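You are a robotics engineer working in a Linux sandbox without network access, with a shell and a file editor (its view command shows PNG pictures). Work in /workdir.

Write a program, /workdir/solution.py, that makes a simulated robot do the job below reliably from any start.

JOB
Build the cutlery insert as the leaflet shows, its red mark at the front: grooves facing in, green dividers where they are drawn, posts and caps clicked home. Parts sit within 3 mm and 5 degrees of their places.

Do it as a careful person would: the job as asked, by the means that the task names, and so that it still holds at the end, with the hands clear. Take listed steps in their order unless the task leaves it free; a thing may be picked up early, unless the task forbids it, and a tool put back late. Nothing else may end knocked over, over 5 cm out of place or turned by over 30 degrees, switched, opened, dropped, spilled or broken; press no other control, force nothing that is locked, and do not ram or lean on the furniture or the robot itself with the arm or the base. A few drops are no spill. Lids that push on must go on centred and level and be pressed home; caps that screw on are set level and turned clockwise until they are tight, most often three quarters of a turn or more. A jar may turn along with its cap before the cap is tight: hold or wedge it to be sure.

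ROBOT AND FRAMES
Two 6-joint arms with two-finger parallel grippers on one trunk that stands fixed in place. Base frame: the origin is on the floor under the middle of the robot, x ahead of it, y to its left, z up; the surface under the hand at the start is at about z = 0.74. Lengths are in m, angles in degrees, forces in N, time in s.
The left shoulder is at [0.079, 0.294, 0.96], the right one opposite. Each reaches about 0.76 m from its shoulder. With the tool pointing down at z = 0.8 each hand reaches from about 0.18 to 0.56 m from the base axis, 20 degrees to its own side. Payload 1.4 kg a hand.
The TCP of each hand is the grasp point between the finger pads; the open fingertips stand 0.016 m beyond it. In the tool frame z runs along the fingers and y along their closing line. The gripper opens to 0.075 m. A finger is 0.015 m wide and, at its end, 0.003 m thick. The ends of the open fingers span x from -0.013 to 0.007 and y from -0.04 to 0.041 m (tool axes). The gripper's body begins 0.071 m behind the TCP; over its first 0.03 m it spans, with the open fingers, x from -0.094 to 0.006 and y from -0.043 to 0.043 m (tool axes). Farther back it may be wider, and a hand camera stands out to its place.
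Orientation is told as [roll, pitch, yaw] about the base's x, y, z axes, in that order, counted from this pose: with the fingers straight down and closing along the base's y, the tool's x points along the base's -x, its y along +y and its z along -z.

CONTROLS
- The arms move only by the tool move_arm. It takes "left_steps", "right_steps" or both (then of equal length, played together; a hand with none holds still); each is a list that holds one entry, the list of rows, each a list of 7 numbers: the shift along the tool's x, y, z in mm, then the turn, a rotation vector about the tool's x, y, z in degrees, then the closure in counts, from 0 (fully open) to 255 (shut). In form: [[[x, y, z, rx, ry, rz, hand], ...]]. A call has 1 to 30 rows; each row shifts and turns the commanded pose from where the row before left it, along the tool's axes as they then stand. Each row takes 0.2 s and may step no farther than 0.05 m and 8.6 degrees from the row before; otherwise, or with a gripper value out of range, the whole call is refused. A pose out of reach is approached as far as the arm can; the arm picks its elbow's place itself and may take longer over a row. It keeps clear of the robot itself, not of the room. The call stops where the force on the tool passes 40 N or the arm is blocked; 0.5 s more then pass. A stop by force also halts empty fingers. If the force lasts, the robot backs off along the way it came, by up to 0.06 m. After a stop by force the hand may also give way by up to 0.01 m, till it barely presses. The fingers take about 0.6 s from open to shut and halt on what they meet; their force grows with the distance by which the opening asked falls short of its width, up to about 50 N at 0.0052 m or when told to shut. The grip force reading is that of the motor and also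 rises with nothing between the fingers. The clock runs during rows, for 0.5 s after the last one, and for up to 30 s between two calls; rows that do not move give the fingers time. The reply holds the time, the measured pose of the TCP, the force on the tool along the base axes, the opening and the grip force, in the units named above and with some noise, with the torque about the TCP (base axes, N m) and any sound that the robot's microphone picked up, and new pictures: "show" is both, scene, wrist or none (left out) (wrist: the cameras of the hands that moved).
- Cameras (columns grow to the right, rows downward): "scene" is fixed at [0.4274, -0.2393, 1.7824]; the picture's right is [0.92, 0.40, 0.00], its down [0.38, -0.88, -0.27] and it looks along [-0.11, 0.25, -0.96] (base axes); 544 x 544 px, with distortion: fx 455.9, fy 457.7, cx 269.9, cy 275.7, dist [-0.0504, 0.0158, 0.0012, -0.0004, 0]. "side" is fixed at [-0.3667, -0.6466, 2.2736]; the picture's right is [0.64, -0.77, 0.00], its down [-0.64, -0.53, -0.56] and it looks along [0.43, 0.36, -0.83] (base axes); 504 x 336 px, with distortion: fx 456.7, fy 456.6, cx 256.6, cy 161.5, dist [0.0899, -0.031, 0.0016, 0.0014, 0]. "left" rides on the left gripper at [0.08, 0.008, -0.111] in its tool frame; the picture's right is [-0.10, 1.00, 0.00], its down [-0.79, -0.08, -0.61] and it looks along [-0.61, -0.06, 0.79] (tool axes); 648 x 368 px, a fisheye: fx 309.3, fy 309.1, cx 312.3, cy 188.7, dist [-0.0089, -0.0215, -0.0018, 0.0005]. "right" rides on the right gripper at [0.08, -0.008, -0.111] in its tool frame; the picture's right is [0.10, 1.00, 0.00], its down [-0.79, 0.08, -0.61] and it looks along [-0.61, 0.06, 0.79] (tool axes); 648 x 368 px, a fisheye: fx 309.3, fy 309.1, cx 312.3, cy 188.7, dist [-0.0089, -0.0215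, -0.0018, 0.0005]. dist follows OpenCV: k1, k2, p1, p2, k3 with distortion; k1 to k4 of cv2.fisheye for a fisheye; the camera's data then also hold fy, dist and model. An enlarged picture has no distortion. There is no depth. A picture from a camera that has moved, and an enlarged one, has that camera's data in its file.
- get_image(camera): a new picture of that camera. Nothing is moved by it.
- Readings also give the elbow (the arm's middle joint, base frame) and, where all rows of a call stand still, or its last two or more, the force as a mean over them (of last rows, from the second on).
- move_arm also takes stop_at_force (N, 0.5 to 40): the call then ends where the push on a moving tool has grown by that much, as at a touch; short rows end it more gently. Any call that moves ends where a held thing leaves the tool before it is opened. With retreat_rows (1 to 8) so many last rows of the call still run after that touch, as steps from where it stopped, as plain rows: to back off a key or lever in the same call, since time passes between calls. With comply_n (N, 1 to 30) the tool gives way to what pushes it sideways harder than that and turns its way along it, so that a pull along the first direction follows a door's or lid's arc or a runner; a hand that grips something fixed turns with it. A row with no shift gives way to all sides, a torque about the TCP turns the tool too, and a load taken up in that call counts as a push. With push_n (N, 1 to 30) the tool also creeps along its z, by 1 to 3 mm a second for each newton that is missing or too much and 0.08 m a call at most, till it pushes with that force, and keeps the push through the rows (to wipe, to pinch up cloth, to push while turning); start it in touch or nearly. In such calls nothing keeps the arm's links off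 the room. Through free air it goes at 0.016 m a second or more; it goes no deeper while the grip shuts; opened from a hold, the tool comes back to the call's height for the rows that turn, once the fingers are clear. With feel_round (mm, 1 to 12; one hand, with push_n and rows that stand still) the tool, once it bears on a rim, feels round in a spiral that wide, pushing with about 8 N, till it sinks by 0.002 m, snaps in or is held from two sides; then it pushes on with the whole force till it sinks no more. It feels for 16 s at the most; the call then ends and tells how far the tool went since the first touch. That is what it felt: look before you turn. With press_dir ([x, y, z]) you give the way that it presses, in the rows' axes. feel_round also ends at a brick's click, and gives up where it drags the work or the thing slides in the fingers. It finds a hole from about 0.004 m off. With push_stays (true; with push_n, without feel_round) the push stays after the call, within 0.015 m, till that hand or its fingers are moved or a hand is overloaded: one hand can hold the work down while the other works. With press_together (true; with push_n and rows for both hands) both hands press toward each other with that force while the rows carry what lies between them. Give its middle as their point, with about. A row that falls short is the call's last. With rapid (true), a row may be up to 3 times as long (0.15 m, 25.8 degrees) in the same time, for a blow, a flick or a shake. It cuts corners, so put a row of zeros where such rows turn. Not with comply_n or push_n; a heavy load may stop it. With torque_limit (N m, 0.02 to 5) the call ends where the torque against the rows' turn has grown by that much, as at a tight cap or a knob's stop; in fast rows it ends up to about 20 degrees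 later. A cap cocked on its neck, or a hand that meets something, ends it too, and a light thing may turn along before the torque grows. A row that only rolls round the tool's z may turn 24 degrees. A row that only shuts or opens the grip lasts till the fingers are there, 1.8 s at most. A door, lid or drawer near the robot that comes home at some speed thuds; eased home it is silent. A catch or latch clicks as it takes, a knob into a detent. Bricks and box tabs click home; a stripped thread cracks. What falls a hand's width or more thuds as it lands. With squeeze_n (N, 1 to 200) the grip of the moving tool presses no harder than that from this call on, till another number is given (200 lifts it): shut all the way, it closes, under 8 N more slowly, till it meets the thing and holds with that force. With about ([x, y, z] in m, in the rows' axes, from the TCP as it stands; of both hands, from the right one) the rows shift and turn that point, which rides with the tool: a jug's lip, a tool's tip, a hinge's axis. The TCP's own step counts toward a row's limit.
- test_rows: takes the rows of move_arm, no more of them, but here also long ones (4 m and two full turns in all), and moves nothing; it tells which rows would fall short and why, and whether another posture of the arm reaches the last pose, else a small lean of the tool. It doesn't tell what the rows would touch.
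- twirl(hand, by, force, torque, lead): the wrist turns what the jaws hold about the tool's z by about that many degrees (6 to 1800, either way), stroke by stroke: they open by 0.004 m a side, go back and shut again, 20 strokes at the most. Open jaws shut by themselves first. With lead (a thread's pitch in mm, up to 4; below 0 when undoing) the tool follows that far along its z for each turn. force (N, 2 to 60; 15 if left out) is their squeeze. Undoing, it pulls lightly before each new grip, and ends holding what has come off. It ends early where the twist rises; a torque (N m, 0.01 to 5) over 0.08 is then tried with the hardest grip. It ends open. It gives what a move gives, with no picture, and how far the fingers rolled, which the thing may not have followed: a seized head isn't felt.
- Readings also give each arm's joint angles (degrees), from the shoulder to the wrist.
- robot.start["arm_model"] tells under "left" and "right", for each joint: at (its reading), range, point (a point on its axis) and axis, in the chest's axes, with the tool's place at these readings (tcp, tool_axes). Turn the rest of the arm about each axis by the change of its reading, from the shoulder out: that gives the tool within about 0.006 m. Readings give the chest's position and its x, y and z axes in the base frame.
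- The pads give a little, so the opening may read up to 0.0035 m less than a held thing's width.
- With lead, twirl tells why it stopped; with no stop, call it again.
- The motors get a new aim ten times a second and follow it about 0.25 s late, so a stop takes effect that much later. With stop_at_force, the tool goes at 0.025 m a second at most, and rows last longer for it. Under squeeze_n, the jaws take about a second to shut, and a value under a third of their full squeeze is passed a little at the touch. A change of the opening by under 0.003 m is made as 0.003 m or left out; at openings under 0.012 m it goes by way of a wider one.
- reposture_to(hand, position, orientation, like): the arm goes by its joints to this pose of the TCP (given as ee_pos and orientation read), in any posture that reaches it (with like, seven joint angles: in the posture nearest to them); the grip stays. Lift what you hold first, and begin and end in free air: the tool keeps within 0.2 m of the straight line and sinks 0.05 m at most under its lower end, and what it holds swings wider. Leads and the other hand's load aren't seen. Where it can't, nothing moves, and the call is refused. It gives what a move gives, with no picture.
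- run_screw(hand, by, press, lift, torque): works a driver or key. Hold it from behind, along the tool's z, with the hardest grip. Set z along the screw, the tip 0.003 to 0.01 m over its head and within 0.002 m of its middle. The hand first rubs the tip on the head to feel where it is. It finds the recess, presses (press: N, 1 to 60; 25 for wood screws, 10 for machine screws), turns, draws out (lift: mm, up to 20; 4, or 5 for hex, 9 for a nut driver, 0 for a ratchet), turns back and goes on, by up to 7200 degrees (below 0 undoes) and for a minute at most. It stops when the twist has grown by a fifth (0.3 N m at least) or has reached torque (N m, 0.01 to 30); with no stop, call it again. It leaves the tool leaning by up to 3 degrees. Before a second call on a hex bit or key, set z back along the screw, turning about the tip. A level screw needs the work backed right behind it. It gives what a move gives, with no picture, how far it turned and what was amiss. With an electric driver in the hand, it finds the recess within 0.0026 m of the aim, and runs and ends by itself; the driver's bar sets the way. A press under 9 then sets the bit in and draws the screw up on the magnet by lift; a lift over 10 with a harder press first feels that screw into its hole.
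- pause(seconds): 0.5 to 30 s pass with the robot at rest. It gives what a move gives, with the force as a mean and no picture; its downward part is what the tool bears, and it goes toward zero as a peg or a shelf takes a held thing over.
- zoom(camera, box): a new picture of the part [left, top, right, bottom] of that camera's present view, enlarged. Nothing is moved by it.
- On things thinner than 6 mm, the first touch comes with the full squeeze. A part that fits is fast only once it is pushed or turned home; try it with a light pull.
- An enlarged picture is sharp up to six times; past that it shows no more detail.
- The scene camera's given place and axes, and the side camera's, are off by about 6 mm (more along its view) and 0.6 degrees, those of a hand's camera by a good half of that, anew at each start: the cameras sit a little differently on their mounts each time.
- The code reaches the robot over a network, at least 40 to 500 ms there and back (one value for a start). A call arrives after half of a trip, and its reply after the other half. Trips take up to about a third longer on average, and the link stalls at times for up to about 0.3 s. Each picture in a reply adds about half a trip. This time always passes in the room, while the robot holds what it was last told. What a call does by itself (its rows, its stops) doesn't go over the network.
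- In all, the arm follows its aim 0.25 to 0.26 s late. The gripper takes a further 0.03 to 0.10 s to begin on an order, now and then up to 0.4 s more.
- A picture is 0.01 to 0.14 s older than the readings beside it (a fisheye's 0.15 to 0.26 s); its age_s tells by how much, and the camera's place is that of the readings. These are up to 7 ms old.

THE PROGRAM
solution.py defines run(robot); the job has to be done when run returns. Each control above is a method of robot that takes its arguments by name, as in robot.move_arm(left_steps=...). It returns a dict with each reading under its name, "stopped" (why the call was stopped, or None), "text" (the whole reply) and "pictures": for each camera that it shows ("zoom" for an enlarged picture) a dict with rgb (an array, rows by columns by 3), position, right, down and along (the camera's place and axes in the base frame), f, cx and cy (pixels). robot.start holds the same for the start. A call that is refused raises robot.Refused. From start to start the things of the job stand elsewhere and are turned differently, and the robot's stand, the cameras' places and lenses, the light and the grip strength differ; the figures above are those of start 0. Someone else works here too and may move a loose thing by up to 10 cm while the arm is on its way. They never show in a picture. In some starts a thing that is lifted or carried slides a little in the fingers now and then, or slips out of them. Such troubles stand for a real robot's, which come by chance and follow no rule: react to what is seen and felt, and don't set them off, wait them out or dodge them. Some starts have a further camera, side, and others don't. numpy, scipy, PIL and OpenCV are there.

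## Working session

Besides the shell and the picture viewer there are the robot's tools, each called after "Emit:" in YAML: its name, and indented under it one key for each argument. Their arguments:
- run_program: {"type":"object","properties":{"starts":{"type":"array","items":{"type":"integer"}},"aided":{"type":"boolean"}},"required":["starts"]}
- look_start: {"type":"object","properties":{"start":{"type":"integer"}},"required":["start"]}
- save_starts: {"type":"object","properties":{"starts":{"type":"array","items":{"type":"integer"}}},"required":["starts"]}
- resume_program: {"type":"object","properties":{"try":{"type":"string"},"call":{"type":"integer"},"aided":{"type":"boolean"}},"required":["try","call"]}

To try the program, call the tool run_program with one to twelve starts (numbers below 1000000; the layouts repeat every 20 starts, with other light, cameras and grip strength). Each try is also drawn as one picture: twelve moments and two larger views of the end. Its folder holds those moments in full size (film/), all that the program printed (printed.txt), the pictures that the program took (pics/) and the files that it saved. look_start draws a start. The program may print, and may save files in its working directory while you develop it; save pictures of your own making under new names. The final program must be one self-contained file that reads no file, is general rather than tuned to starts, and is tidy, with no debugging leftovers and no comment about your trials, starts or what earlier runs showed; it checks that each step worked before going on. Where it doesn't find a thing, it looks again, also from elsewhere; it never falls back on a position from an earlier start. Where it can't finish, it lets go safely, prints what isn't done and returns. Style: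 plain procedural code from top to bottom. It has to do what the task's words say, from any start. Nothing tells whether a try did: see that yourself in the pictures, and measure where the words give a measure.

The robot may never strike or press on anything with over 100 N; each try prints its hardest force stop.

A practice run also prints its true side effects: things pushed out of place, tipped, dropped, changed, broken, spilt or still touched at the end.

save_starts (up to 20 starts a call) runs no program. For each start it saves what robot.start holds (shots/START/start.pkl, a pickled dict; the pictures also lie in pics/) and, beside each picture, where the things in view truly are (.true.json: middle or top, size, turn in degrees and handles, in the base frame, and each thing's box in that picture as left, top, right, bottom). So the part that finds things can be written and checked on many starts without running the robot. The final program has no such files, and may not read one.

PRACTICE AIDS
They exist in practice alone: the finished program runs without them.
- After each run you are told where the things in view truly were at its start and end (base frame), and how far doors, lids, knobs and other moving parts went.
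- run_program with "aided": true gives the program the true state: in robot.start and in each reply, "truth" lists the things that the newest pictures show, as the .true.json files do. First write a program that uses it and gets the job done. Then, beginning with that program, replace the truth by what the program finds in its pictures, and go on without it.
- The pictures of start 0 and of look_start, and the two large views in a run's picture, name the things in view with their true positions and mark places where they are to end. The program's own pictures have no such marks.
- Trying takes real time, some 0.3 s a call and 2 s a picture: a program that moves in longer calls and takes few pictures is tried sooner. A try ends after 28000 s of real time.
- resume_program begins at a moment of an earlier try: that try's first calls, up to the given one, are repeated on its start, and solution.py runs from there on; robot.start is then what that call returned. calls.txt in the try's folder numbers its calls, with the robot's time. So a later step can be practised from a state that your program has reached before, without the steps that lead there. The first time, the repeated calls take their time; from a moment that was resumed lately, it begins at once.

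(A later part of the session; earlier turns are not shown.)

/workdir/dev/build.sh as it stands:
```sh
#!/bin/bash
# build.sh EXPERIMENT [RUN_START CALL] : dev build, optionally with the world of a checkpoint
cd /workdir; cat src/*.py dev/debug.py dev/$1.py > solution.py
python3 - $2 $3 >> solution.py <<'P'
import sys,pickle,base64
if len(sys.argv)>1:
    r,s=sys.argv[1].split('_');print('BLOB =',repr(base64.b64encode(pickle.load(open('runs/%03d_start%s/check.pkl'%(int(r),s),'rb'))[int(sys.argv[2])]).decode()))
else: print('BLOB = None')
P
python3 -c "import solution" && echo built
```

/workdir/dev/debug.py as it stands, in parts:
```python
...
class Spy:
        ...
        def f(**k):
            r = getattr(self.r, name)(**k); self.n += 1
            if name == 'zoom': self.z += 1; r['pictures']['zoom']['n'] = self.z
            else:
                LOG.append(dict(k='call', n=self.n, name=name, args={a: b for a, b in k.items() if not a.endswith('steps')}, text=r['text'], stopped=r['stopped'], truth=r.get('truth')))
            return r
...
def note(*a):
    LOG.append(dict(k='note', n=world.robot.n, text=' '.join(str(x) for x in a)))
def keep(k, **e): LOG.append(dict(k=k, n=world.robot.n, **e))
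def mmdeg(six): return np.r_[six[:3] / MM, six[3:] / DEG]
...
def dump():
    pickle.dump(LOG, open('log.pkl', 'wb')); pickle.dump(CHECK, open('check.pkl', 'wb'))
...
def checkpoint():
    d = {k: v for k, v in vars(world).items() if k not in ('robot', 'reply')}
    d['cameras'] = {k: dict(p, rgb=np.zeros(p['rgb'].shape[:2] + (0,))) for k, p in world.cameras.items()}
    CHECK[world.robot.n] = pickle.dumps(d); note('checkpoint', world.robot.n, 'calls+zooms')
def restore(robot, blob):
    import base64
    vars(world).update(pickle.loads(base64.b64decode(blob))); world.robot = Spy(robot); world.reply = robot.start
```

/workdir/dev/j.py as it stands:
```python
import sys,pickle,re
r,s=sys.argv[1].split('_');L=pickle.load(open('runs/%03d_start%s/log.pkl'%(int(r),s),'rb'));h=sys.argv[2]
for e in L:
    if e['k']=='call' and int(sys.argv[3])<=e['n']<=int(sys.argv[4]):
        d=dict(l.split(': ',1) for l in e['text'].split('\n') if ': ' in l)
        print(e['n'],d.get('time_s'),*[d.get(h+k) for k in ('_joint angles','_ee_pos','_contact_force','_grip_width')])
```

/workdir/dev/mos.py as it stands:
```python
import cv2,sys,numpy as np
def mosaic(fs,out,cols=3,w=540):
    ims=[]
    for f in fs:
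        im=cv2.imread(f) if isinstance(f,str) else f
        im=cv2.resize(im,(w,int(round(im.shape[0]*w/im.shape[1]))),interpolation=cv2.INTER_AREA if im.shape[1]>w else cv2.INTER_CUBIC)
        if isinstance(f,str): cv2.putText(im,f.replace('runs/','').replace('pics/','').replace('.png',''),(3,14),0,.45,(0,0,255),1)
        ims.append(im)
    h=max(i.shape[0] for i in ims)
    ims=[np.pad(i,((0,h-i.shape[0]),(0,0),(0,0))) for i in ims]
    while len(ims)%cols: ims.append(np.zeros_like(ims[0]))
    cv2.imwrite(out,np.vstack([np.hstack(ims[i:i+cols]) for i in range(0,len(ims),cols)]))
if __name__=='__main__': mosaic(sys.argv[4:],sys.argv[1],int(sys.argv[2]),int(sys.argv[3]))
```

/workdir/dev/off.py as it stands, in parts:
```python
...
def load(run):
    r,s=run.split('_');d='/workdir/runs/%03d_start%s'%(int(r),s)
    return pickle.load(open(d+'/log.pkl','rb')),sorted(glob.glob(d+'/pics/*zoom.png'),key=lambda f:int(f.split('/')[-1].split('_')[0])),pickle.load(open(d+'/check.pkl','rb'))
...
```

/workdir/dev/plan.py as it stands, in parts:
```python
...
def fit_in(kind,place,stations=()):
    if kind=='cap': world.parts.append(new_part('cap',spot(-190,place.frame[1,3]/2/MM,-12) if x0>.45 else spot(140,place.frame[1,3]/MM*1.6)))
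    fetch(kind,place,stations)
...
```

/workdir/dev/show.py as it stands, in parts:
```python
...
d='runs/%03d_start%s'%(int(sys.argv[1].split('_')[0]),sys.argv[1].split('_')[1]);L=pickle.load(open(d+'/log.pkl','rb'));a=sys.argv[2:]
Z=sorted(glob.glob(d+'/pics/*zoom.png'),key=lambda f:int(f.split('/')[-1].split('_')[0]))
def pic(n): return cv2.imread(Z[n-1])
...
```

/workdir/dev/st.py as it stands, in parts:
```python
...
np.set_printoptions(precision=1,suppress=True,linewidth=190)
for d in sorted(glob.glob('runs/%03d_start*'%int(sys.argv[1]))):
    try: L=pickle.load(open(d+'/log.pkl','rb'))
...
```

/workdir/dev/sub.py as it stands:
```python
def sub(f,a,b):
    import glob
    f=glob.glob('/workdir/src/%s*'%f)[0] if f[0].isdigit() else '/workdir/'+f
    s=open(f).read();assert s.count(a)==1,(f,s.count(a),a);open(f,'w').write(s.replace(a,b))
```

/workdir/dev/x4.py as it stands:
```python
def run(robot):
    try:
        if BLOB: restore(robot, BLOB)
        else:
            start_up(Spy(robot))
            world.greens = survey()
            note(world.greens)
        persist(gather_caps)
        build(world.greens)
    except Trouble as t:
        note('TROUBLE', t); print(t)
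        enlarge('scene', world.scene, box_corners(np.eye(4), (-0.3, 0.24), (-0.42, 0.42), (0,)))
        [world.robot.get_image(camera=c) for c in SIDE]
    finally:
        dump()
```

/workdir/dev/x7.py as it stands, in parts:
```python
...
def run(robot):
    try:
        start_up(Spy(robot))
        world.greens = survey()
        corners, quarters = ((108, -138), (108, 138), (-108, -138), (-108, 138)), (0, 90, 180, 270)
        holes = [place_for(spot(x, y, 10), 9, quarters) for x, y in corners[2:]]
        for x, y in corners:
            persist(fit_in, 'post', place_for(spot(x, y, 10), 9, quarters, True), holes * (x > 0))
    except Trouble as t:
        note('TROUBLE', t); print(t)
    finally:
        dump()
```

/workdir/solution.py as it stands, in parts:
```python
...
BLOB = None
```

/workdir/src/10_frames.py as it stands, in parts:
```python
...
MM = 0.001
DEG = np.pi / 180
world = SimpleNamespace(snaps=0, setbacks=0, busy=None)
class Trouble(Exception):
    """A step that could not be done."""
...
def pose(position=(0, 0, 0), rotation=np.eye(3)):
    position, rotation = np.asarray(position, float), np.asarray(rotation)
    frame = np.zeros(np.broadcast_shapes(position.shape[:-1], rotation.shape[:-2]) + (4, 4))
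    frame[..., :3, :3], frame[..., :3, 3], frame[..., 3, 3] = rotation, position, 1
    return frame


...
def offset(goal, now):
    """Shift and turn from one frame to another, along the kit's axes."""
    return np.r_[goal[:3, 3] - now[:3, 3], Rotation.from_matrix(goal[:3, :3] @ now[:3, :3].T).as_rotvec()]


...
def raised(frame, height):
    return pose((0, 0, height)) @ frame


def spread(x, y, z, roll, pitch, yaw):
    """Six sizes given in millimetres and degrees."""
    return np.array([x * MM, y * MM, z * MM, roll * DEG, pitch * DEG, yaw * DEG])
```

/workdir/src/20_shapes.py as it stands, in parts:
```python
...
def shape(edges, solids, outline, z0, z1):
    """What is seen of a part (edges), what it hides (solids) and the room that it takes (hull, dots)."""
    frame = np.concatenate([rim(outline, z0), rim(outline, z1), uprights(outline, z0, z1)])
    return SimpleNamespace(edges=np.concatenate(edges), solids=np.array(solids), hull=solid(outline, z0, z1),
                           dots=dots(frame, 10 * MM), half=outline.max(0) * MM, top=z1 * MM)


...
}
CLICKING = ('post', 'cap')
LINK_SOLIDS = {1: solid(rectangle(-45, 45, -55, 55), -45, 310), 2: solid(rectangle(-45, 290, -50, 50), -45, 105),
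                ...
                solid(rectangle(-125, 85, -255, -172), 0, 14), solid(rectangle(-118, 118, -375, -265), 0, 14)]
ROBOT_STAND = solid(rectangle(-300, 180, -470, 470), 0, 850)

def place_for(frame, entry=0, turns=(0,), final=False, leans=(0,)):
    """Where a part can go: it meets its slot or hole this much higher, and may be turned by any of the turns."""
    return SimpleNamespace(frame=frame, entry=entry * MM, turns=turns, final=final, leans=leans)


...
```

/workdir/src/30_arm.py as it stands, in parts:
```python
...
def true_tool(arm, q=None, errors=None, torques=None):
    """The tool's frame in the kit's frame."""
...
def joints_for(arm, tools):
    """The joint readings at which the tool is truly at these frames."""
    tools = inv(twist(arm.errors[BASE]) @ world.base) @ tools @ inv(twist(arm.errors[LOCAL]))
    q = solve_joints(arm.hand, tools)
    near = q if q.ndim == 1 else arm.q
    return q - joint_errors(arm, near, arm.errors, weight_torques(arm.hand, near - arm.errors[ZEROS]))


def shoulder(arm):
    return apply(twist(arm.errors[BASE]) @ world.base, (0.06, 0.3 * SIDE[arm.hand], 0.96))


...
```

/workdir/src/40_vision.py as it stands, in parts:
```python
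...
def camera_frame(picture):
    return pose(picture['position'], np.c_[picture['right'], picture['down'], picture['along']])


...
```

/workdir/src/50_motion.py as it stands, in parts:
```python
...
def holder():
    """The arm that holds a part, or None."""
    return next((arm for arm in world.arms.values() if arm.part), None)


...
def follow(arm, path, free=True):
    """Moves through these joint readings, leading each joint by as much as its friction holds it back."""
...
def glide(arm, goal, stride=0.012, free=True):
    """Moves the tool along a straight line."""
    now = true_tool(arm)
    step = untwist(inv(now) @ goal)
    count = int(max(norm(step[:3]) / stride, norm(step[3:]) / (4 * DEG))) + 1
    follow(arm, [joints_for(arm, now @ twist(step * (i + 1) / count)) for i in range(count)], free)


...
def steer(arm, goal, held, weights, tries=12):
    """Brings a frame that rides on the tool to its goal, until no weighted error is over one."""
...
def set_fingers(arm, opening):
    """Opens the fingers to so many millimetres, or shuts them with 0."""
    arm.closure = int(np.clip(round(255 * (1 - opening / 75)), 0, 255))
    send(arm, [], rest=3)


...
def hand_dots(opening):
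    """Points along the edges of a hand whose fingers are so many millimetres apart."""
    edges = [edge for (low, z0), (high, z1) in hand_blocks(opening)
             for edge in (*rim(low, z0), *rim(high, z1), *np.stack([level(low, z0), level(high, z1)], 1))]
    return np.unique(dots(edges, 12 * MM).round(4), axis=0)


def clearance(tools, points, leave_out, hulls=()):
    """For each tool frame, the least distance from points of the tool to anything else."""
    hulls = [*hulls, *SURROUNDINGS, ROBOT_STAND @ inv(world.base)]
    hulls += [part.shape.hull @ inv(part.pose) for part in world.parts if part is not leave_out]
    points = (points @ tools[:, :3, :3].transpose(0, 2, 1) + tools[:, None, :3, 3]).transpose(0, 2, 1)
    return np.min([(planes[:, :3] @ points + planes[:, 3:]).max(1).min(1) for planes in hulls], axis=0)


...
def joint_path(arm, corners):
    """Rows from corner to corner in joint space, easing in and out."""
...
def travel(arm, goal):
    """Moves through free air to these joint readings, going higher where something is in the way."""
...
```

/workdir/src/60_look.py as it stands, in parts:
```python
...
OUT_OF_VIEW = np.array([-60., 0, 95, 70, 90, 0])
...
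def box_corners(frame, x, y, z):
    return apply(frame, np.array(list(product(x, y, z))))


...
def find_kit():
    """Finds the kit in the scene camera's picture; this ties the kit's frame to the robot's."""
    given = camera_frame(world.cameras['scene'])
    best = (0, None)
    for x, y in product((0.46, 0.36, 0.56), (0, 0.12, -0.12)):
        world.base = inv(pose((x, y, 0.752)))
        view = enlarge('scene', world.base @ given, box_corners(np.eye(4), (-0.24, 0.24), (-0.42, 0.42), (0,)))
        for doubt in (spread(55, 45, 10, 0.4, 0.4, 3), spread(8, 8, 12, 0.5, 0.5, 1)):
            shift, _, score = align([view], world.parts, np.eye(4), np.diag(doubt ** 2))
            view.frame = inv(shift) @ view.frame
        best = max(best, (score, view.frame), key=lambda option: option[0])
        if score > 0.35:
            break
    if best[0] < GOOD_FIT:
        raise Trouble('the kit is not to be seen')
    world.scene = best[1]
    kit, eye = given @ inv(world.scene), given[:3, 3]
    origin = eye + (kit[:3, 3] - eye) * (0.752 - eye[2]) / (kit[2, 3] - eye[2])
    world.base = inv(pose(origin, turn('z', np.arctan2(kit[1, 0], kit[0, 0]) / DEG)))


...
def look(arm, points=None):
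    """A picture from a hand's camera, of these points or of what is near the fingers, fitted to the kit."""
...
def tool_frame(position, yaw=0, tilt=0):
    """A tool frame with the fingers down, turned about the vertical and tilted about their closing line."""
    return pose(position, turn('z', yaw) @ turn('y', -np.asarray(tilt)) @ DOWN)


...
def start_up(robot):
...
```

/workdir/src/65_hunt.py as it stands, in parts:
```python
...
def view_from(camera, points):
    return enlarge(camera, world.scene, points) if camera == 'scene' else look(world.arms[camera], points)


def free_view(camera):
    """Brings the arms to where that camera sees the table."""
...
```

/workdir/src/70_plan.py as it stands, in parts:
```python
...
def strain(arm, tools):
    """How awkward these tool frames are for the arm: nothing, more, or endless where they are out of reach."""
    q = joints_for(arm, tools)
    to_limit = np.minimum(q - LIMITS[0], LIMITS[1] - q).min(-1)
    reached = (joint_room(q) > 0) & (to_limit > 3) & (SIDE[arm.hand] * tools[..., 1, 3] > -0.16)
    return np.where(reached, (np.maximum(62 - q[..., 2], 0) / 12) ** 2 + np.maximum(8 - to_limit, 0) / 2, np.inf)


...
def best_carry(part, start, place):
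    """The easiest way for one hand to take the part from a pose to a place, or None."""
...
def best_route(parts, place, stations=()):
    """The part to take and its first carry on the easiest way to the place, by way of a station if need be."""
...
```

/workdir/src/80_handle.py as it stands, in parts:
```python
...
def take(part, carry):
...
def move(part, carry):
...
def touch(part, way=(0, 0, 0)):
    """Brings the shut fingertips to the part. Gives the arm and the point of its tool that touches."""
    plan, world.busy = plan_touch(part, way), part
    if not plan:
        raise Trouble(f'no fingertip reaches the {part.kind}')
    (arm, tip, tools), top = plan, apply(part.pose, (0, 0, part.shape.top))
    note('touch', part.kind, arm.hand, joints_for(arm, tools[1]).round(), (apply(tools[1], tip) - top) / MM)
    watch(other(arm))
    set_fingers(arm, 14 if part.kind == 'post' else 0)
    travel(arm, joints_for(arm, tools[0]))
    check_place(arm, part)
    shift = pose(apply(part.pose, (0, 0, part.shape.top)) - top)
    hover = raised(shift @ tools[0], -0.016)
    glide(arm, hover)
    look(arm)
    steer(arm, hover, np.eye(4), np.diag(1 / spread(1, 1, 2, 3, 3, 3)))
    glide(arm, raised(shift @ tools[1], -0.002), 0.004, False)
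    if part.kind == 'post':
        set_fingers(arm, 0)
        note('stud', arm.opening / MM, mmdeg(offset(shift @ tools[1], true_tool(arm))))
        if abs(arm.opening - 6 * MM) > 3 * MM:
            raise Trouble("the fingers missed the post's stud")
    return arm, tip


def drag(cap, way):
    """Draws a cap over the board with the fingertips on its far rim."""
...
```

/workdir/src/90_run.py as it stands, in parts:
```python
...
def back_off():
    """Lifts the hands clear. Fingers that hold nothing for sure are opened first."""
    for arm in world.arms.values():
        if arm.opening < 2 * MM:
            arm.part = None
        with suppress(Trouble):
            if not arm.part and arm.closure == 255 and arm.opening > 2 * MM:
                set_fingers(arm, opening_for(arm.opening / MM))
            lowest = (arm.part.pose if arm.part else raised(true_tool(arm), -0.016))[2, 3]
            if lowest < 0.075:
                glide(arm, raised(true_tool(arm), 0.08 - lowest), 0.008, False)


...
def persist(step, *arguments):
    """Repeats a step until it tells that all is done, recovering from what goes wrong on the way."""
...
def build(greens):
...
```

```bash
cd /workdir; sed -i 's/ROBOT_STAND = solid(rectangle(-300, 180, -470, 470), 0, 850)/ROBOT_STAND = solid(rectangle(-300, 194, -470, 470), 0, 860)/' src/20_shapes.py; sed -i 's/spot(-190,/spot(-178,/' dev/plan.py; python3 dev/plan.py "[(0.38,0),(0.39,0.05)]" | cut -c1-130; dev/build.sh x7
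```

```text
0.38 0
   post [ 108. -138.] l c4.8 x0 t45 q149/48
   post [108. 138.] l c0.0 x-0 t10 q126/74
   post [-108. -138.] l c0.0 x-3 t15 q116/65
   post [-108.  138.] l c0.0 x-3 t10 q91/133
   long  [108.   0.] l c4.0 x67 t-5 q64/68
   long  [-108.    0.] l c0.0 x-3 t10 q110/101
   short [   0. -138.] l c1.3 x-18 t35 q149/60
   short [  0. 138.] l c0.0 x-3 t10 q120/88 ->st[-25.   0.]-120 | l c0.0 x3 t10 q88/104
   pale  [ 0. 69.] r c0.1 x-16 t15 q129/64
   pale  [0. 0.] r c0.0 x-3 t10 q120/77
   pale  [  0. -69.] r c0.0 x-3 t10 q119/92
   green [ 52. 104.] r c1.0 x-6 t35 q149/64
   green [ 52. -34.] r c0.0 x-3 t10 q133/68
   green [ 0. 34.] r c0.0 x-3 t10 q122/66
   green [-52. 104.] r c0.0 x-4 t15 q111/64
   green [ -52. -104.] r c0.0 x-3 t10 q96/111
   cap [ 108. -138.] r c0.0 x-3 t10 q73/71
   cap [108. 138.] l c0.0 x-3 t10 q73/71
   cap [-108. -138.] r c0.0 x-3 t10 q73/129
   cap [-108.  138.] l c0.0 x-3 t10 q73/129
4.6 s
0.39 0.05
   post [ 108. -138.] l c1.7 x0 t40 q143/59
   post [108. 138.] l c0.0 x-0 t10 q127/76
   post [-108. -138.] l c0.0 x-3 t10 q111/79
   post [-108.  138.] l c0.0 x-3 t10 q91/137
   long  [108.   0.] l c0.8 x33 t-5 q73/66
   long  [-108.    0.] l c0.0 x-3 t10 q104/110
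   short [   0. -138.] l c0.4 x-5 t25 q135/64
   short [  0. 138.] l c0.0 x-3 t10 q117/97 ->st[-25.   0.]-120 | l c0.0 x3 t10 q97/107
   pale  [ 0. 69.] r c1.0 x-18 t30 q141/60
   pale  [0. 0.] r c0.1 x-4 t15 q123/64
   pale  [  0. -69.] r c0.0 x-3 t10 q117/79
   green [ 52. 104.] r c4.0 x-7 t40 q148/50
   green [ 52. -34.] r c0.2 x-5 t20 q130/64
   green [ 0. 34.] r c0.2 x-17 t20 q120/65
   green [-52. 104.] r c0.4 x-17 t25 q109/65
   green [ -52. -104.] r c0.0 x-3 t10 q88/100
   cap [ 108. -138.] r c0.0 x-4 t15 q73/67
   cap [108. 138.] l c0.0 x-3 t10 q71/73
   cap [-108. -138.] r c0.0 x-3 t10 q63/120
   cap [-108.  138.] l c0.0 x-3 t10 q71/134
4.5 s
built
```

Emit:
run_program:
  starts: [30]

```text
start 30: the program ran to its end; ended at 327 s after 260 calls; force stops 0; side effects: none; picture: runs/023_start30/film.png
truly, at the start (base frame, m): long dark wall middle [0.57, 0.412, 0.777], turned 0.0 degrees; short dark wall middle [0.54, 0.33, 0.777], turned 0.0 degrees; long dark wall middle [0.57, 0.371, 0.777], turned 0.0 degrees; short dark wall middle [0.54, 0.289, 0.777], turned 0.0 degrees; pale long divider middle [0.54, -0.23, 0.777], turned 0.0 degrees; pale long divider middle [0.54, -0.271, 0.777], turned 0.0 degrees; pale long divider middle [0.54, -0.312, 0.777], turned 0.0 degrees; green cross divider middle [0.43, -0.162, 0.777], turned -90.0 degrees; green cross divider middle [0.475, -0.162, 0.777], turned -90.0 degrees; green cross divider middle [0.52, -0.162, 0.777], turned -90.0 degrees; green cross divider middle [0.565, -0.162, 0.777], turned -90.0 degrees; green cross divider middle [0.61, -0.162, 0.777], turned -90.0 degrees; slotted corner post middle [0.435, 0.242, 0.786], turned -90.0 degrees; black post cap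 middle [0.71, 0.155, 0.758], turned -90.0 degrees; slotted corner post middle [0.497, 0.242, 0.786], turned -90.0 degrees; black post cap middle [0.71, 0.085, 0.758], turned -90.0 degrees
truly, at the end (base frame, m): long dark wall middle [0.57, 0.412, 0.777], turned 0.0 degrees; short dark wall middle [0.54, 0.33, 0.777], turned 0.0 degrees; long dark wall middle [0.57, 0.371, 0.777], turned 0.0 degrees; short dark wall middle [0.54, 0.289, 0.777], turned 0.0 degrees; pale long divider middle [0.54, -0.23, 0.777], turned 0.0 degrees; pale long divider middle [0.54, -0.271, 0.777], turned 0.0 degrees; pale long divider middle [0.54, -0.312, 0.777], turned 0.0 degrees; green cross divider middle [0.43, -0.162, 0.777], turned -90.0 degrees; green cross divider middle [0.475, -0.162, 0.777], turned -90.0 degrees; green cross divider middle [0.52, -0.162, 0.777], turned -90.0 degrees; green cross divider middle [0.565, -0.162, 0.777], turned -90.0 degrees; green cross divider middle [0.61, -0.162, 0.777], turned -90.0 degrees; slotted corner post middle [0.648, -0.088, 0.786], turned -178.0 degrees; black post cap middle [0.71, 0.155, 0.758], turned -90.0 degrees; slotted corner post middle [0.432, -0.088, 0.786], turned -91.0 degrees; black post cap middle [0.71, 0.085, 0.758], turned -90.0 degrees
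```

```bash
cd /workdir; python3 dev/show.py 23_30 -k note | grep -E "tips|stud|pressed|put post|touch|!.*trouble" | cut -c1-150
```

```text
n21 tips left [ 1.54 -1.12  2.82] 0.83 17
n27 tips right [-3.32 -1.17  2.01] 0.82 20
n57 put post [ 0.05 -0.19  1.55 -0.11  0.11  0.1 ]
n84 put post [-0.52  0.18  1.83 -0.12  0.09  0.52]
n84 touch post right [19. 58. 60. 20. 88.  3.] [-0. -0. -1.]
n92 stud 6.3 [-1.17  0.13 -0.12 -0.08  0.2   0.11]
n93 pressed 24 5 False [0.5, 0.9, 0.6] [ 0.   0.   0.3 -1.5 -0.   0. ]
n95 pressed 31 6 True [-1.0, -0.3, -0.6] [ 0.3 -0.3  1.3 -1.7  0.1  0.1]
n99 put post [ 0.06 -0.11  0.63 -0.3   0.22  1.63]
n146 put post [-0.35  0.18  1.46  0.17  0.16 -0.15]
n146 touch post left [11. 53. 66. 21. 89. -2.] [-0.  0. -1.]
n156 stud 6.6 [-0.72 -0.34  1.88 -0.2   0.22 -0.14]
n157 pressed 24 4 True [-4.1, -0.6, 3.1] [-0.   0.   0.3 -0.5 -0.1  0. ]
n161 put post [-0.45 -0.16  0.54  0.1   0.11 -0.41]
n198 put post [ 0.    0.26  1.55  0.04 -0.   -0.84]
n198 touch post right [29. 49. 67. 62. 88.  3.] [ 0.  0. -1.]
n207 stud 6.6 [ 0.75  0.6   4.37  0.34 -0.15  0.13]
n208 pressed 24 2 True [-1.3, 0.1, -1.2] [-0.1  0.1 -0.1  0.1 -0.  -0. ]
n212 put post [ 0.18  0.19  0.28 -0.05  0.14 -0.52]
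n246 put post [-0.14 -0.13  1.45  0.2   0.11 -0.42]
n246 touch post left [17. 38. 87. 51. 89. -2.] [-0.  0. -1.]
n254 stud 6.3 [ 1.34  0.24  2.21  0.13 -0.05  0.19]
n255 pressed 24 2 False [-2.6, 1.1, 1.1] [-0.   0.4 -0.6  0.6  0.1  0. ]
n256 pressed 31 2 True [3.3, -1.6, 3.3] [-0.1  0.4 -0.6  0.4  0.2  0. ]
n260 put post [-0.08 -0.64  0.56  0.17  0.06 -1.  ]
```

```bash
cd /workdir; python3 - <<'E'
import sys;sys.path.insert(0,'dev')
from sub import sub
sub('80',"""    hover = raised(shift @ tools[0], -0.016)
    glide(arm, hover)
    look(arm)
    steer(arm, hover, np.eye(4), np.diag(1 / spread(1, 1, 2, 3, 3, 3)))
    glide(arm, raised(shift @ tools[1], -0.002), 0.004, False)
    if part.kind == 'post':
        set_fingers(arm, 0)
        note('stud', arm.opening / MM, mmdeg(offset(shift @ tools[1], true_tool(arm))))
        if abs(arm.opening - 6 * MM) > 3 * MM:
            raise Trouble("the fingers missed the post's stud")
    return arm, tip
""","""    hover = raised(shift @ tools[0], -0.016)
    glide(arm, hover)
    look(arm)
    if part.kind == 'post':
        steer(arm, raised(hover, -0.006), np.eye(4), np.diag(1 / spread(1, 1, 1.3, 3, 3, 3)))
        set_fingers(arm, 0)
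        note('stud', arm.opening / MM, mmdeg(offset(shift @ tools[1], true_tool(arm))))
        if abs(arm.opening - 6 * MM) > 3 * MM:
            raise Trouble("the fingers missed the post's stud")
    else:
        steer(arm, hover, np.eye(4), np.diag(1 / spread(1, 1, 2, 3, 3, 3)))
        glide(arm, raised(shift @ tools[1], -0.002), 0.004, False)
    return arm, tip
""")
s=open('src/90_run.py').read()
s+='''def let_go():
    """Puts down what a hand still holds, and brings both hands clear."""
    back_off()
    if holder():
        with suppress(Trouble):
            move(*best_route([holder().part], holder().part.home))
    arm = holder()
    if arm:
        drops = np.arange(0, 0.3, 0.002)
        room = clearance(pose(np.outer(drops, (0, 0, -1))) @ arm.part.pose, arm.part.shape.dots, arm.part)
        with suppress(Trouble):
            glide(arm, raised(true_tool(arm), -drops[np.argmax(room < 0.001)]), 0.006, False)
        arm.part = None
        back_off()
    for arm in world.arms.values():
        with suppress(Trouble):
            travel(arm, OUT_OF_VIEW)


def run(robot):
    start_up(robot)
    try:
        find_kit()
        greens = survey()
        persist(gather_caps)
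        build(greens)
    except Trouble as trouble:
        missing = {kind: count - sum(part.done for part in world.parts if part.kind == kind) for kind, count in COUNTS.items()}
        print(f'Stopped, as {trouble}. Not fitted:', ', '.join(f'{count} x {kind}' for kind, count in missing.items() if count))
    let_go()
'''
open('src/90_run.py','w').write(s)
sub('20',"CLICKING = ","COUNTS = {'post': 4, 'long wall': 2, 'short wall': 2, 'pale divider': 3, 'green divider': 5, 'cap': 4}\nCLICKING = ")
sub('60',"""    for arm in world.arms.values():
        follow(arm, joint_path(arm, [arm.q, OUT_OF_VIEW]))
    find_kit()
""","""    world.base = inv(pose((0.46, 0, 0.752)))
""")
sub('60',"""    given = camera_frame(world.cameras['scene'])
    best = (0, None)
""","""    for arm in world.arms.values():
        follow(arm, joint_path(arm, [arm.q, OUT_OF_VIEW]))
    given, best = camera_frame(world.cameras['scene']), (0, None)
""")
open('dev/x4.py','w').write('''_run = run
def run(robot):
    try:
        if BLOB:
            restore(robot, BLOB); persist(gather_caps); build(world.greens); let_go()
        else: _run(Spy(robot))
    except Trouble as t:
        note('TROUBLE', t); print(t)
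    finally:
        dump()
_survey = survey
def survey():
    world.greens = _survey(); return world.greens
''')
E
sed -i 's/start_up(Spy(robot))/start_up(Spy(robot)); find_kit()/' dev/x7.py
python3 - <<'E'
import pickle,glob,numpy as np
np.set_printoptions(precision=1,suppress=True)
for d in sorted(glob.glob('/workdir/runs/01[89]_start*')+glob.glob('/workdir/runs/020_start*')):
    L=pickle.load(open(d+'/log.pkl','rb'));k=None;pick=0
    for i,e in enumerate(L):
        if e['k']=='note' and e['text'].startswith('gripped'): k=0;pick+=1
        if e['k']=='note' and e['text'].startswith(('seated','! trouble','hover')): k=None
        if k is not None and e['k']=='fit' and e['what']!='kit' and e['score']>.5:
            k+=1
            if abs(e['six'][:3]).max()>3.5 or abs(e['six'][3:]).max()>4: print(d[-11:],'pick',pick,'check',k,e['what'],e['six'])
        if e['k']=='call' and 'left the tool' in e['text']: print(d[-11:],'pick',pick,'SLIP after check',k,e['stopped'][:30])
E
```

```text
018_start24 pick 12 check 2 short wall [-0.   0.1  0.9  0.   4.1 -0.4]
018_start25 pick 1 check 2 cap [ 2.3  0.1 -4.   0.6  0.9 -0.4]
018_start33 pick 6 check 1 long wall [-3.8  0.1 13.5 -0.2 -0.4 -0.5]
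018_start33 pick 6 check 2 long wall [ 0.  -0.2  1.3 -0.2 -4.3 -0.2]
018_start36 pick 1 check 2 cap [ 0.1  0.3 -0.6 -0.4 -4.2  0.3]
018_start37 pick 6 check 2 long wall [ 1.   0.4 -3.8 -0.1  0.7 -0.3]
020_start22 pick 5 check 1 post [ 2.5 -0.1 14.8  0.1  0.1  0.5]
020_start22 pick 19 check 2 green divider [ 3.8 -0.1  4.6  0.1 -1.2  0.2]
020_start29 pick 12 check 2 short wall [ 0.8 -0.   6.  -0.  -0.6  0.1]
020_start33 pick 6 SLIP after check 1 stopped in row 6 (left hand): 
020_start33 pick 11 check 1 long wall [-0.8 -0.1 -4.9  0.1  0.7  0.6]
020_start33 pick 11 check 2 long wall [ 0.7 -0.   4.3 -0.2 -2.7  0. ]
020_start35 pick 14 check 3 short wall [ 0.7 -0.   4.9  0.5  0.1  0.2]
020_start39 pick 5 check 2 post [ 4.  -0.1  2.5 -0.8 -0.3 -0.2]
020_start39 pick 12 SLIP after check 0 stopped in row 6 (left hand): 
```

```bash
cd /workdir; python3 dev/j.py 20_33 left 224 234; python3 dev/j.py 20_39 left 399 404; python3 dev/show.py 20_33 226 310 -k note | grep -v likely | cut -c1-150|head; ls runs/020_start33/pics | tail -3; python3 dev/show.py 20_33 300 310 -k fit | cut -c1-150 | head
```

```text
225 358.8 [-2.4, 61.4, 0.0, 54.6, 70.3, 90.5, -2.1] [0.4874, 0.3209, 0.7988] [-3.6, -0.3, 0.4] 0.0324
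226 360.0 [-2.4, 61.6, 0.0, 54.6, 70.6, 90.5, -2.3] [0.4855, 0.3209, 0.7977] [-1.5, 0.3, -0.6] 0.0324
227 361.6 [-2.4, 61.6, 0.0, 54.7, 70.6, 90.5, -2.5] [0.4854, 0.321, 0.7977] [0.7, 0.2, 1.3] 0.0096
228 363.6 [-2.3, 60.1, 0.0, 51.4, 75.0, 90.5, -2.4] [0.4873, 0.3207, 0.8237] [-1.3, -0.3, -2.7] 0.0096
231 368.0 [-2.3, 45.6, 0.0, 55.4, 85.2, 90.6, -2.4] [0.4507, 0.319, 0.9227] [-0.7, 0.0, 0.3] 0.0
232 369.0 [-2.3, 45.6, 0.0, 55.4, 85.2, 90.5, -2.4] [0.4505, 0.319, 0.9228] [-1.1, -0.2, -0.1] 0.0
233 373.1 [-59.9, -0.5, 0.0, 94.7, 70.2, 90.0, 0.1] [0.2049, 0.5495, 1.0224] [1.4, 1.6, 1.9] 0.0
234 379.9 [-59.9, -0.5, 0.0, 94.8, 70.2, 90.0, 0.1] [0.2046, 0.5494, 1.0222] [0.4, 1.6, 1.4] 0.0
400 556.4 [-3.3, 41.7, 0.0, 89.1, 36.9, 91.2, -3.7] [0.4875, 0.3304, 0.7983] [0.5, -0.6, 0.6] 0.0323
402 558.4 [-3.3, 41.7, 0.0, 89.2, 36.7, 91.2, -3.7] [0.4876, 0.3304, 0.7979] [0.3, -0.5, 1.5] 0.0095
403 560.5 [-3.2, 39.0, 0.0, 87.7, 40.9, 91.3, -3.7] [0.4858, 0.3304, 0.8228] [-0.7, -0.2, -2.3] 0.0
404 561.4 [-3.2, 39.1, 0.0, 87.8, 40.8, 91.3, -3.7] [0.4861, 0.33, 0.822] [-0.2, -0.8, -0.1] 0.0
n227 gripped 9.6 [ 0.81 -0.33  0.49 -0.04  0.19  0.69]
n232 ! trouble the left arm was stopped: stopped in row 6 (left hand): the held thing left the tool; the commanded pose is now the measured one
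n282 ! found long wall left 0.56 [  16. -424.   -7.   73.  -63.  -63.]
n282 checkpoint 282 calls+zooms
n282 carry long wall left 4.9 lean 0 w 10.0 grip [33.42  0.   46.23] [ 0. 10.  0.] to [108.   0.]
n303 gripped 19.6 [ 2.34 -6.47 -8.85  1.51  0.62  0.3 ]
n303 ! trouble the fingers missed the long wall
n308 ! found long wall scene 0.53 [ 30. 368.  -0.  -0.   0.   0.]
n308 checkpoint 308 calls+zooms
n308 carry long wall left 6.0 lean 0 w 10.0 grip [66.7   0.   46.14] [0. 5. 0.] to [108.   0.]
511_left.png
512_right.json
512_right.png
n308 [509] long wall 0.53 [ 0.06  5.77 -0.05 -0.28  0.26  0.34] sd [0.22 0.39 0.46 0.38 0.29 0.16] [(164, 198)]
n310 [514] kit 0.61 [ 0.26 -0.25  1.25 -0.08  0.08 -0.01] sd [0.49 0.46 0.33 0.04 0.05 0.06] [(165, 964)]
```

```bash
cd /workdir; python3 - <<'E'
import sys;sys.path.insert(0,'dev')
from sub import sub
sub('65','''def fit_part(''','''def views_round(points):
    """These points as the scene camera sees them, and the nearer hand from two sides."""
    free_view('scene')
    views, middle = [view_from('scene', points)], points.mean(0)
    arm = min(world.arms.values(), key=lambda arm: norm(middle - shoulder(arm)))
    ahead = middle - shoulder(arm)
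    for side in (-1, 1):
        swing, tilt = np.array(list(product(range(40, -1, -10), range(-20, 51, 5)))).T
        tools = tool_frame(middle, np.arctan2(ahead[1], ahead[0]) / DEG + side * swing, tilt) @ pose((0.03, 0, -0.19))
        costs = strain(arm, tools) + abs(tilt - 10) / 20 - swing / 10
        costs[clearance(tools, hand_dots(75), None) < 0.02] = np.inf
        if costs.min() < np.inf:
            travel(arm, joints_for(arm, tools[costs.argmin()]))
            views.append(look(arm, points))
    return views


def fit_part(''')
E
cat > dev/x8.py <<'E'
def drop(part, rnd, to=None):
    carry = best_carry(part, part.pose, place_for(part.home.frame, 0, (0,)))
    if not carry: return
    take(part, carry); arm = carry.arm
    inward = (shoulder(arm) - part.pose[:3, 3]) * (1, 1, 0); inward /= norm(inward)
    way = inward * rnd.uniform(0, .03) + np.r_[rnd.uniform(-.012, .012, 2), rnd.uniform(0.0, .05)]
    if part.kind != 'cap' and way[2] < .03: way[:2] *= .6
    glide(arm, pose(way) @ true_tool(arm), 0.02)
    set_fingers(arm, carry.width + 3); set_fingers(arm, 0); arm.part = None
    back_off(); world.busy = part; checkpoint(); n = world.robot.n
    world.parts = [p for p in world.parts if p is not part]
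    x, y = part.shape.half
    views = views_round(box_corners(pose(part.pose[:3, 3] * (1, 1, 0)), (-.07 - x, .07 + x), (-.12, .12), (0, .03)))
    keep('drop', kind=part.kind, pose=part.pose, check=n, views=[(v.picture['n'], v.frame, v.robot) for v in views])
    note('! drop', part.kind, n, way / MM, len(views))
def run(robot):
    try:
        start_up(Spy(robot)); find_kit(); world.greens = survey()
        rnd = np.random.default_rng(int(robot.start['left_ee_pos'][0] * 1e4))
        for kinds in (('cap',), ('post',), ('green divider',), ('long wall', 'short wall'), ('cap',), ('pale divider',)):
            ps = [p for p in world.parts if p.kind in kinds]
            try: drop(ps[rnd.integers(len(ps))], rnd)
            except Trouble as t:
                note('! trouble', t); back_off()
                for a in world.arms.values():
                    if a.part: set_fingers(a, 50); world.parts = [p for p in world.parts if p is not a.part]; a.part = None
    except Trouble as t:
        note('TROUBLE', t); print(t)
    finally:
        dump()
E
dev/build.sh x8
```

```text
built
```

Emit:
run_program:
  starts: [0]

```text
start 0: the program ran to its end; ended at 432 s after 184 calls; force stops 0; side effects: none; picture: runs/024_start0/film.png
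truly, at the start (base frame, m): long dark wall middle [0.42, 0.362, 0.777], turned 0.0 degrees; short dark wall middle [0.39, 0.28, 0.777], turned 0.0 degrees; long dark wall middle [0.42, 0.321, 0.777], turned 0.0 degrees; short dark wall middle [0.39, 0.239, 0.777], turned 0.0 degrees; pale long divider middle [0.39, -0.28, 0.777], turned 0.0 degrees; pale long divider middle [0.39, -0.321, 0.777], turned 0.0 degrees; pale long divider middle [0.39, -0.362, 0.777], turned 0.0 degrees; green cross divider middle [0.28, -0.212, 0.777], turned -90.0 degrees; green cross divider middle [0.325, -0.212, 0.777], turned -90.0 degrees; green cross divider middle [0.37, -0.212, 0.777], turned -90.0 degrees; green cross divider middle [0.415, -0.212, 0.777], turned -90.0 degrees; green cross divider middle [0.46, -0.212, 0.777], turned -90.0 degrees; slotted corner post middle [0.285, 0.192, 0.786], turned -90.0 degrees; black post cap middle [0.55, 0.128, 0.758], turned -60.0 degrees; slotted corner post middle [0.347, 0.192, 0.786], turned -90.0 degrees; black post cap middle [0.555, 0.017, 0.758], turned -69.0 degrees
truly, at the end (base frame, m): long dark wall middle [0.404, 0.362, 0.777], turned 0.0 degrees; short dark wall middle [0.39, 0.28, 0.777], turned 0.0 degrees; long dark wall middle [0.42, 0.321, 0.777], turned 0.0 degrees; short dark wall middle [0.39, 0.239, 0.777], turned 0.0 degrees; pale long divider middle [0.39, -0.28, 0.777], turned 0.0 degrees; pale long divider middle [0.38, -0.337, 0.776], turned 0.0 degrees; pale long divider middle [0.39, -0.364, 0.777], turned 0.0 degrees; green cross divider middle [0.28, -0.231, 0.777], turned -89.0 degrees; green cross divider middle [0.325, -0.212, 0.777], turned -90.0 degrees; green cross divider middle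 [0.37, -0.212, 0.777], turned -90.0 degrees; green cross divider middle [0.415, -0.212, 0.777], turned -90.0 degrees; green cross divider middle [0.46, -0.212, 0.777], turned -90.0 degrees; slotted corner post middle [0.285, 0.192, 0.786], turned -90.0 degrees; black post cap middle [0.55, 0.128, 0.758], turned -60.0 degrees; slotted corner post middle [0.366, 0.155, 0.775], turned -129.0 degrees; black post cap middle [0.537, 0.032, 0.758], turned -70.0 degrees
```

```bash
cd /workdir; cat > dev/dr.py <<'E'
"""mosaic of the drop views: python3 dev/dr.py RUN [view idx]"""
import sys,pickle,glob,cv2,numpy as np;sys.path.insert(0,'dev')
from mos import mosaic
ims=[]
for d in sorted(glob.glob('runs/%03d_start*'%int(sys.argv[1]))):
    L=pickle.load(open(d+'/log.pkl','rb'));Z=sorted(glob.glob(d+'/pics/*zoom.png'),key=lambda f:int(f.split('/')[-1].split('_')[0]))
    for e in L:
        if e['k']=='drop' and (len(sys.argv)<4 or e['kind'][:3] in sys.argv[3]):
            for k in map(int,sys.argv[2]):
                im=(255*(cv2.imread(Z[e['views'][min(k,len(e['views'])-1)][0]-1])/255.)**.7).astype(np.uint8)
                cv2.putText(im,f"{d[14:]} n{e['check']} {e['kind'][:5]}",(4,34),0,1.2,(0,255,255),3);ims.append(im)
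mosaic(ims,'v/a.png',6,310)
E
python3 dev/dr.py 24 012; python3 dev/show.py 24_0 30 999 -k note | grep '!' | cut -c1-100
```

```text
n56 ! drop cap 47 [-13.74   9.11  19.43] 3
n81 ! drop post 74 [-4.97 -0.24  1.93] 3
n107 ! drop green divider 98 [ 0.53 -2.97 45.89] 3
n131 ! drop long wall 123 [-9.68 -2.04  6.49] 3
n159 ! drop cap 151 [-7.16  1.12 28.55] 3
n184 ! drop pale divider 176 [-4.51  5.1   6.6 ] 3
```

View /workdir/v/a.png

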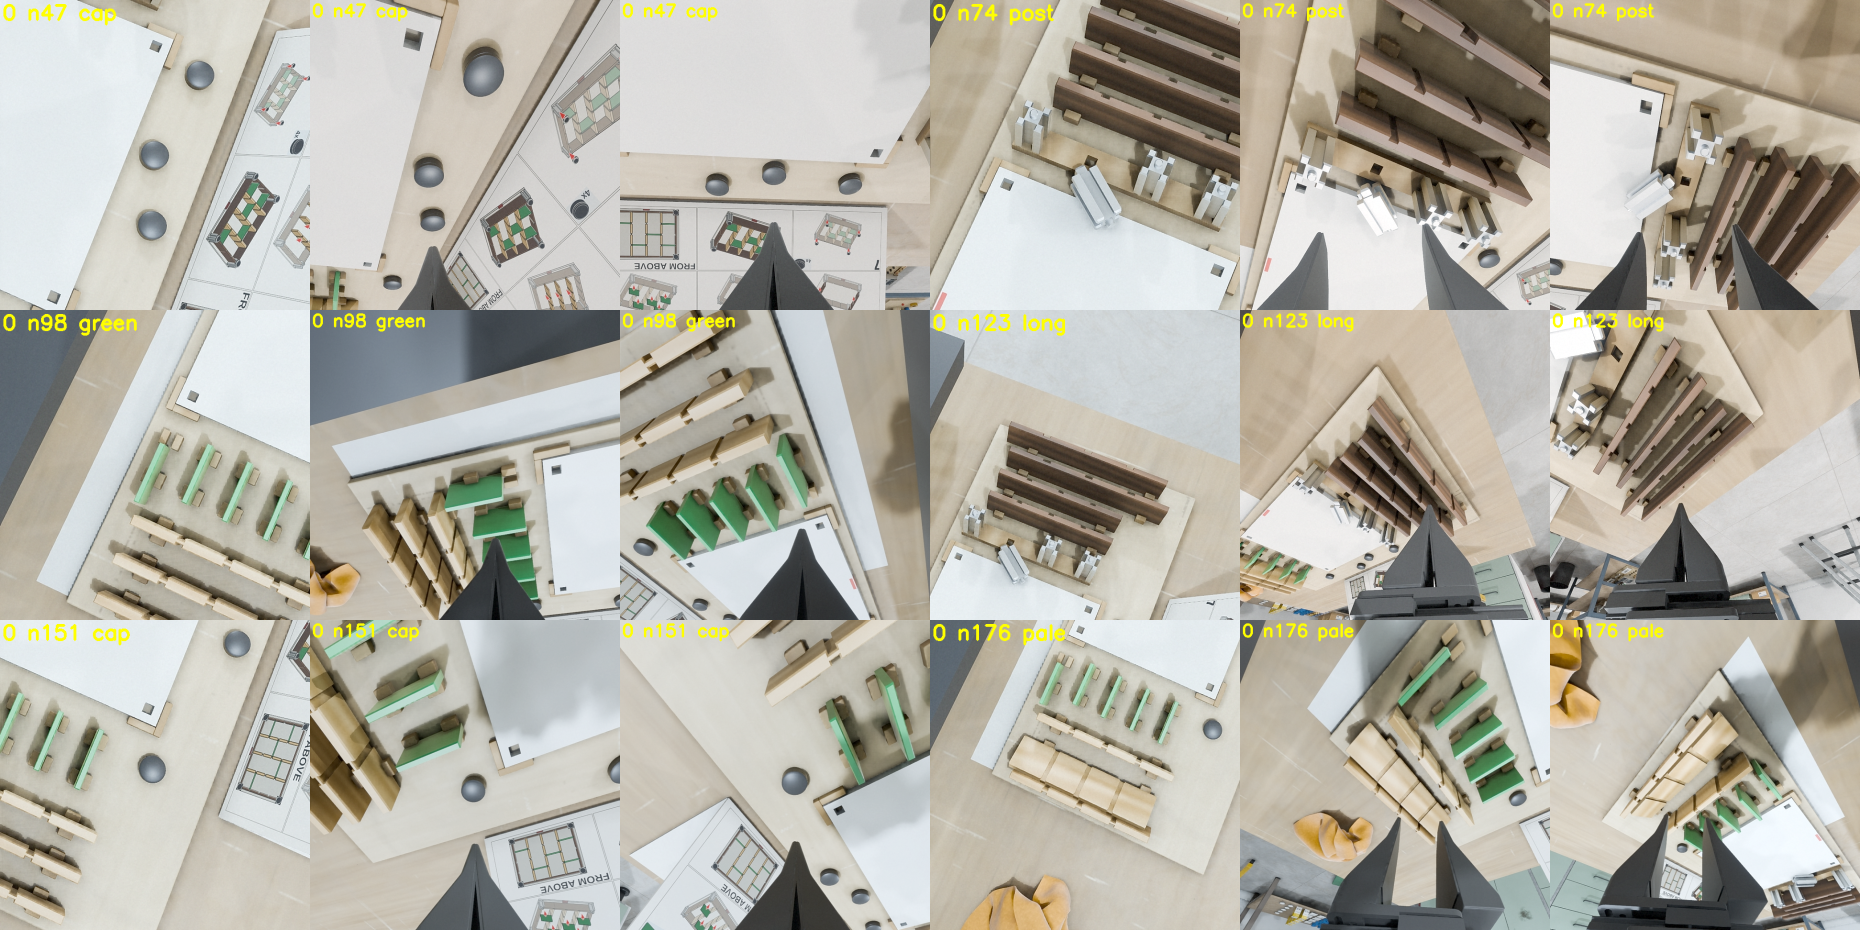

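```bash
cd /workdir; sed -i 's/rnd.uniform(-.012, .012, 2)/rnd.uniform(-.02, .02, 2)/' dev/x8.py; dev/build.sh x8
```

```text
built
```

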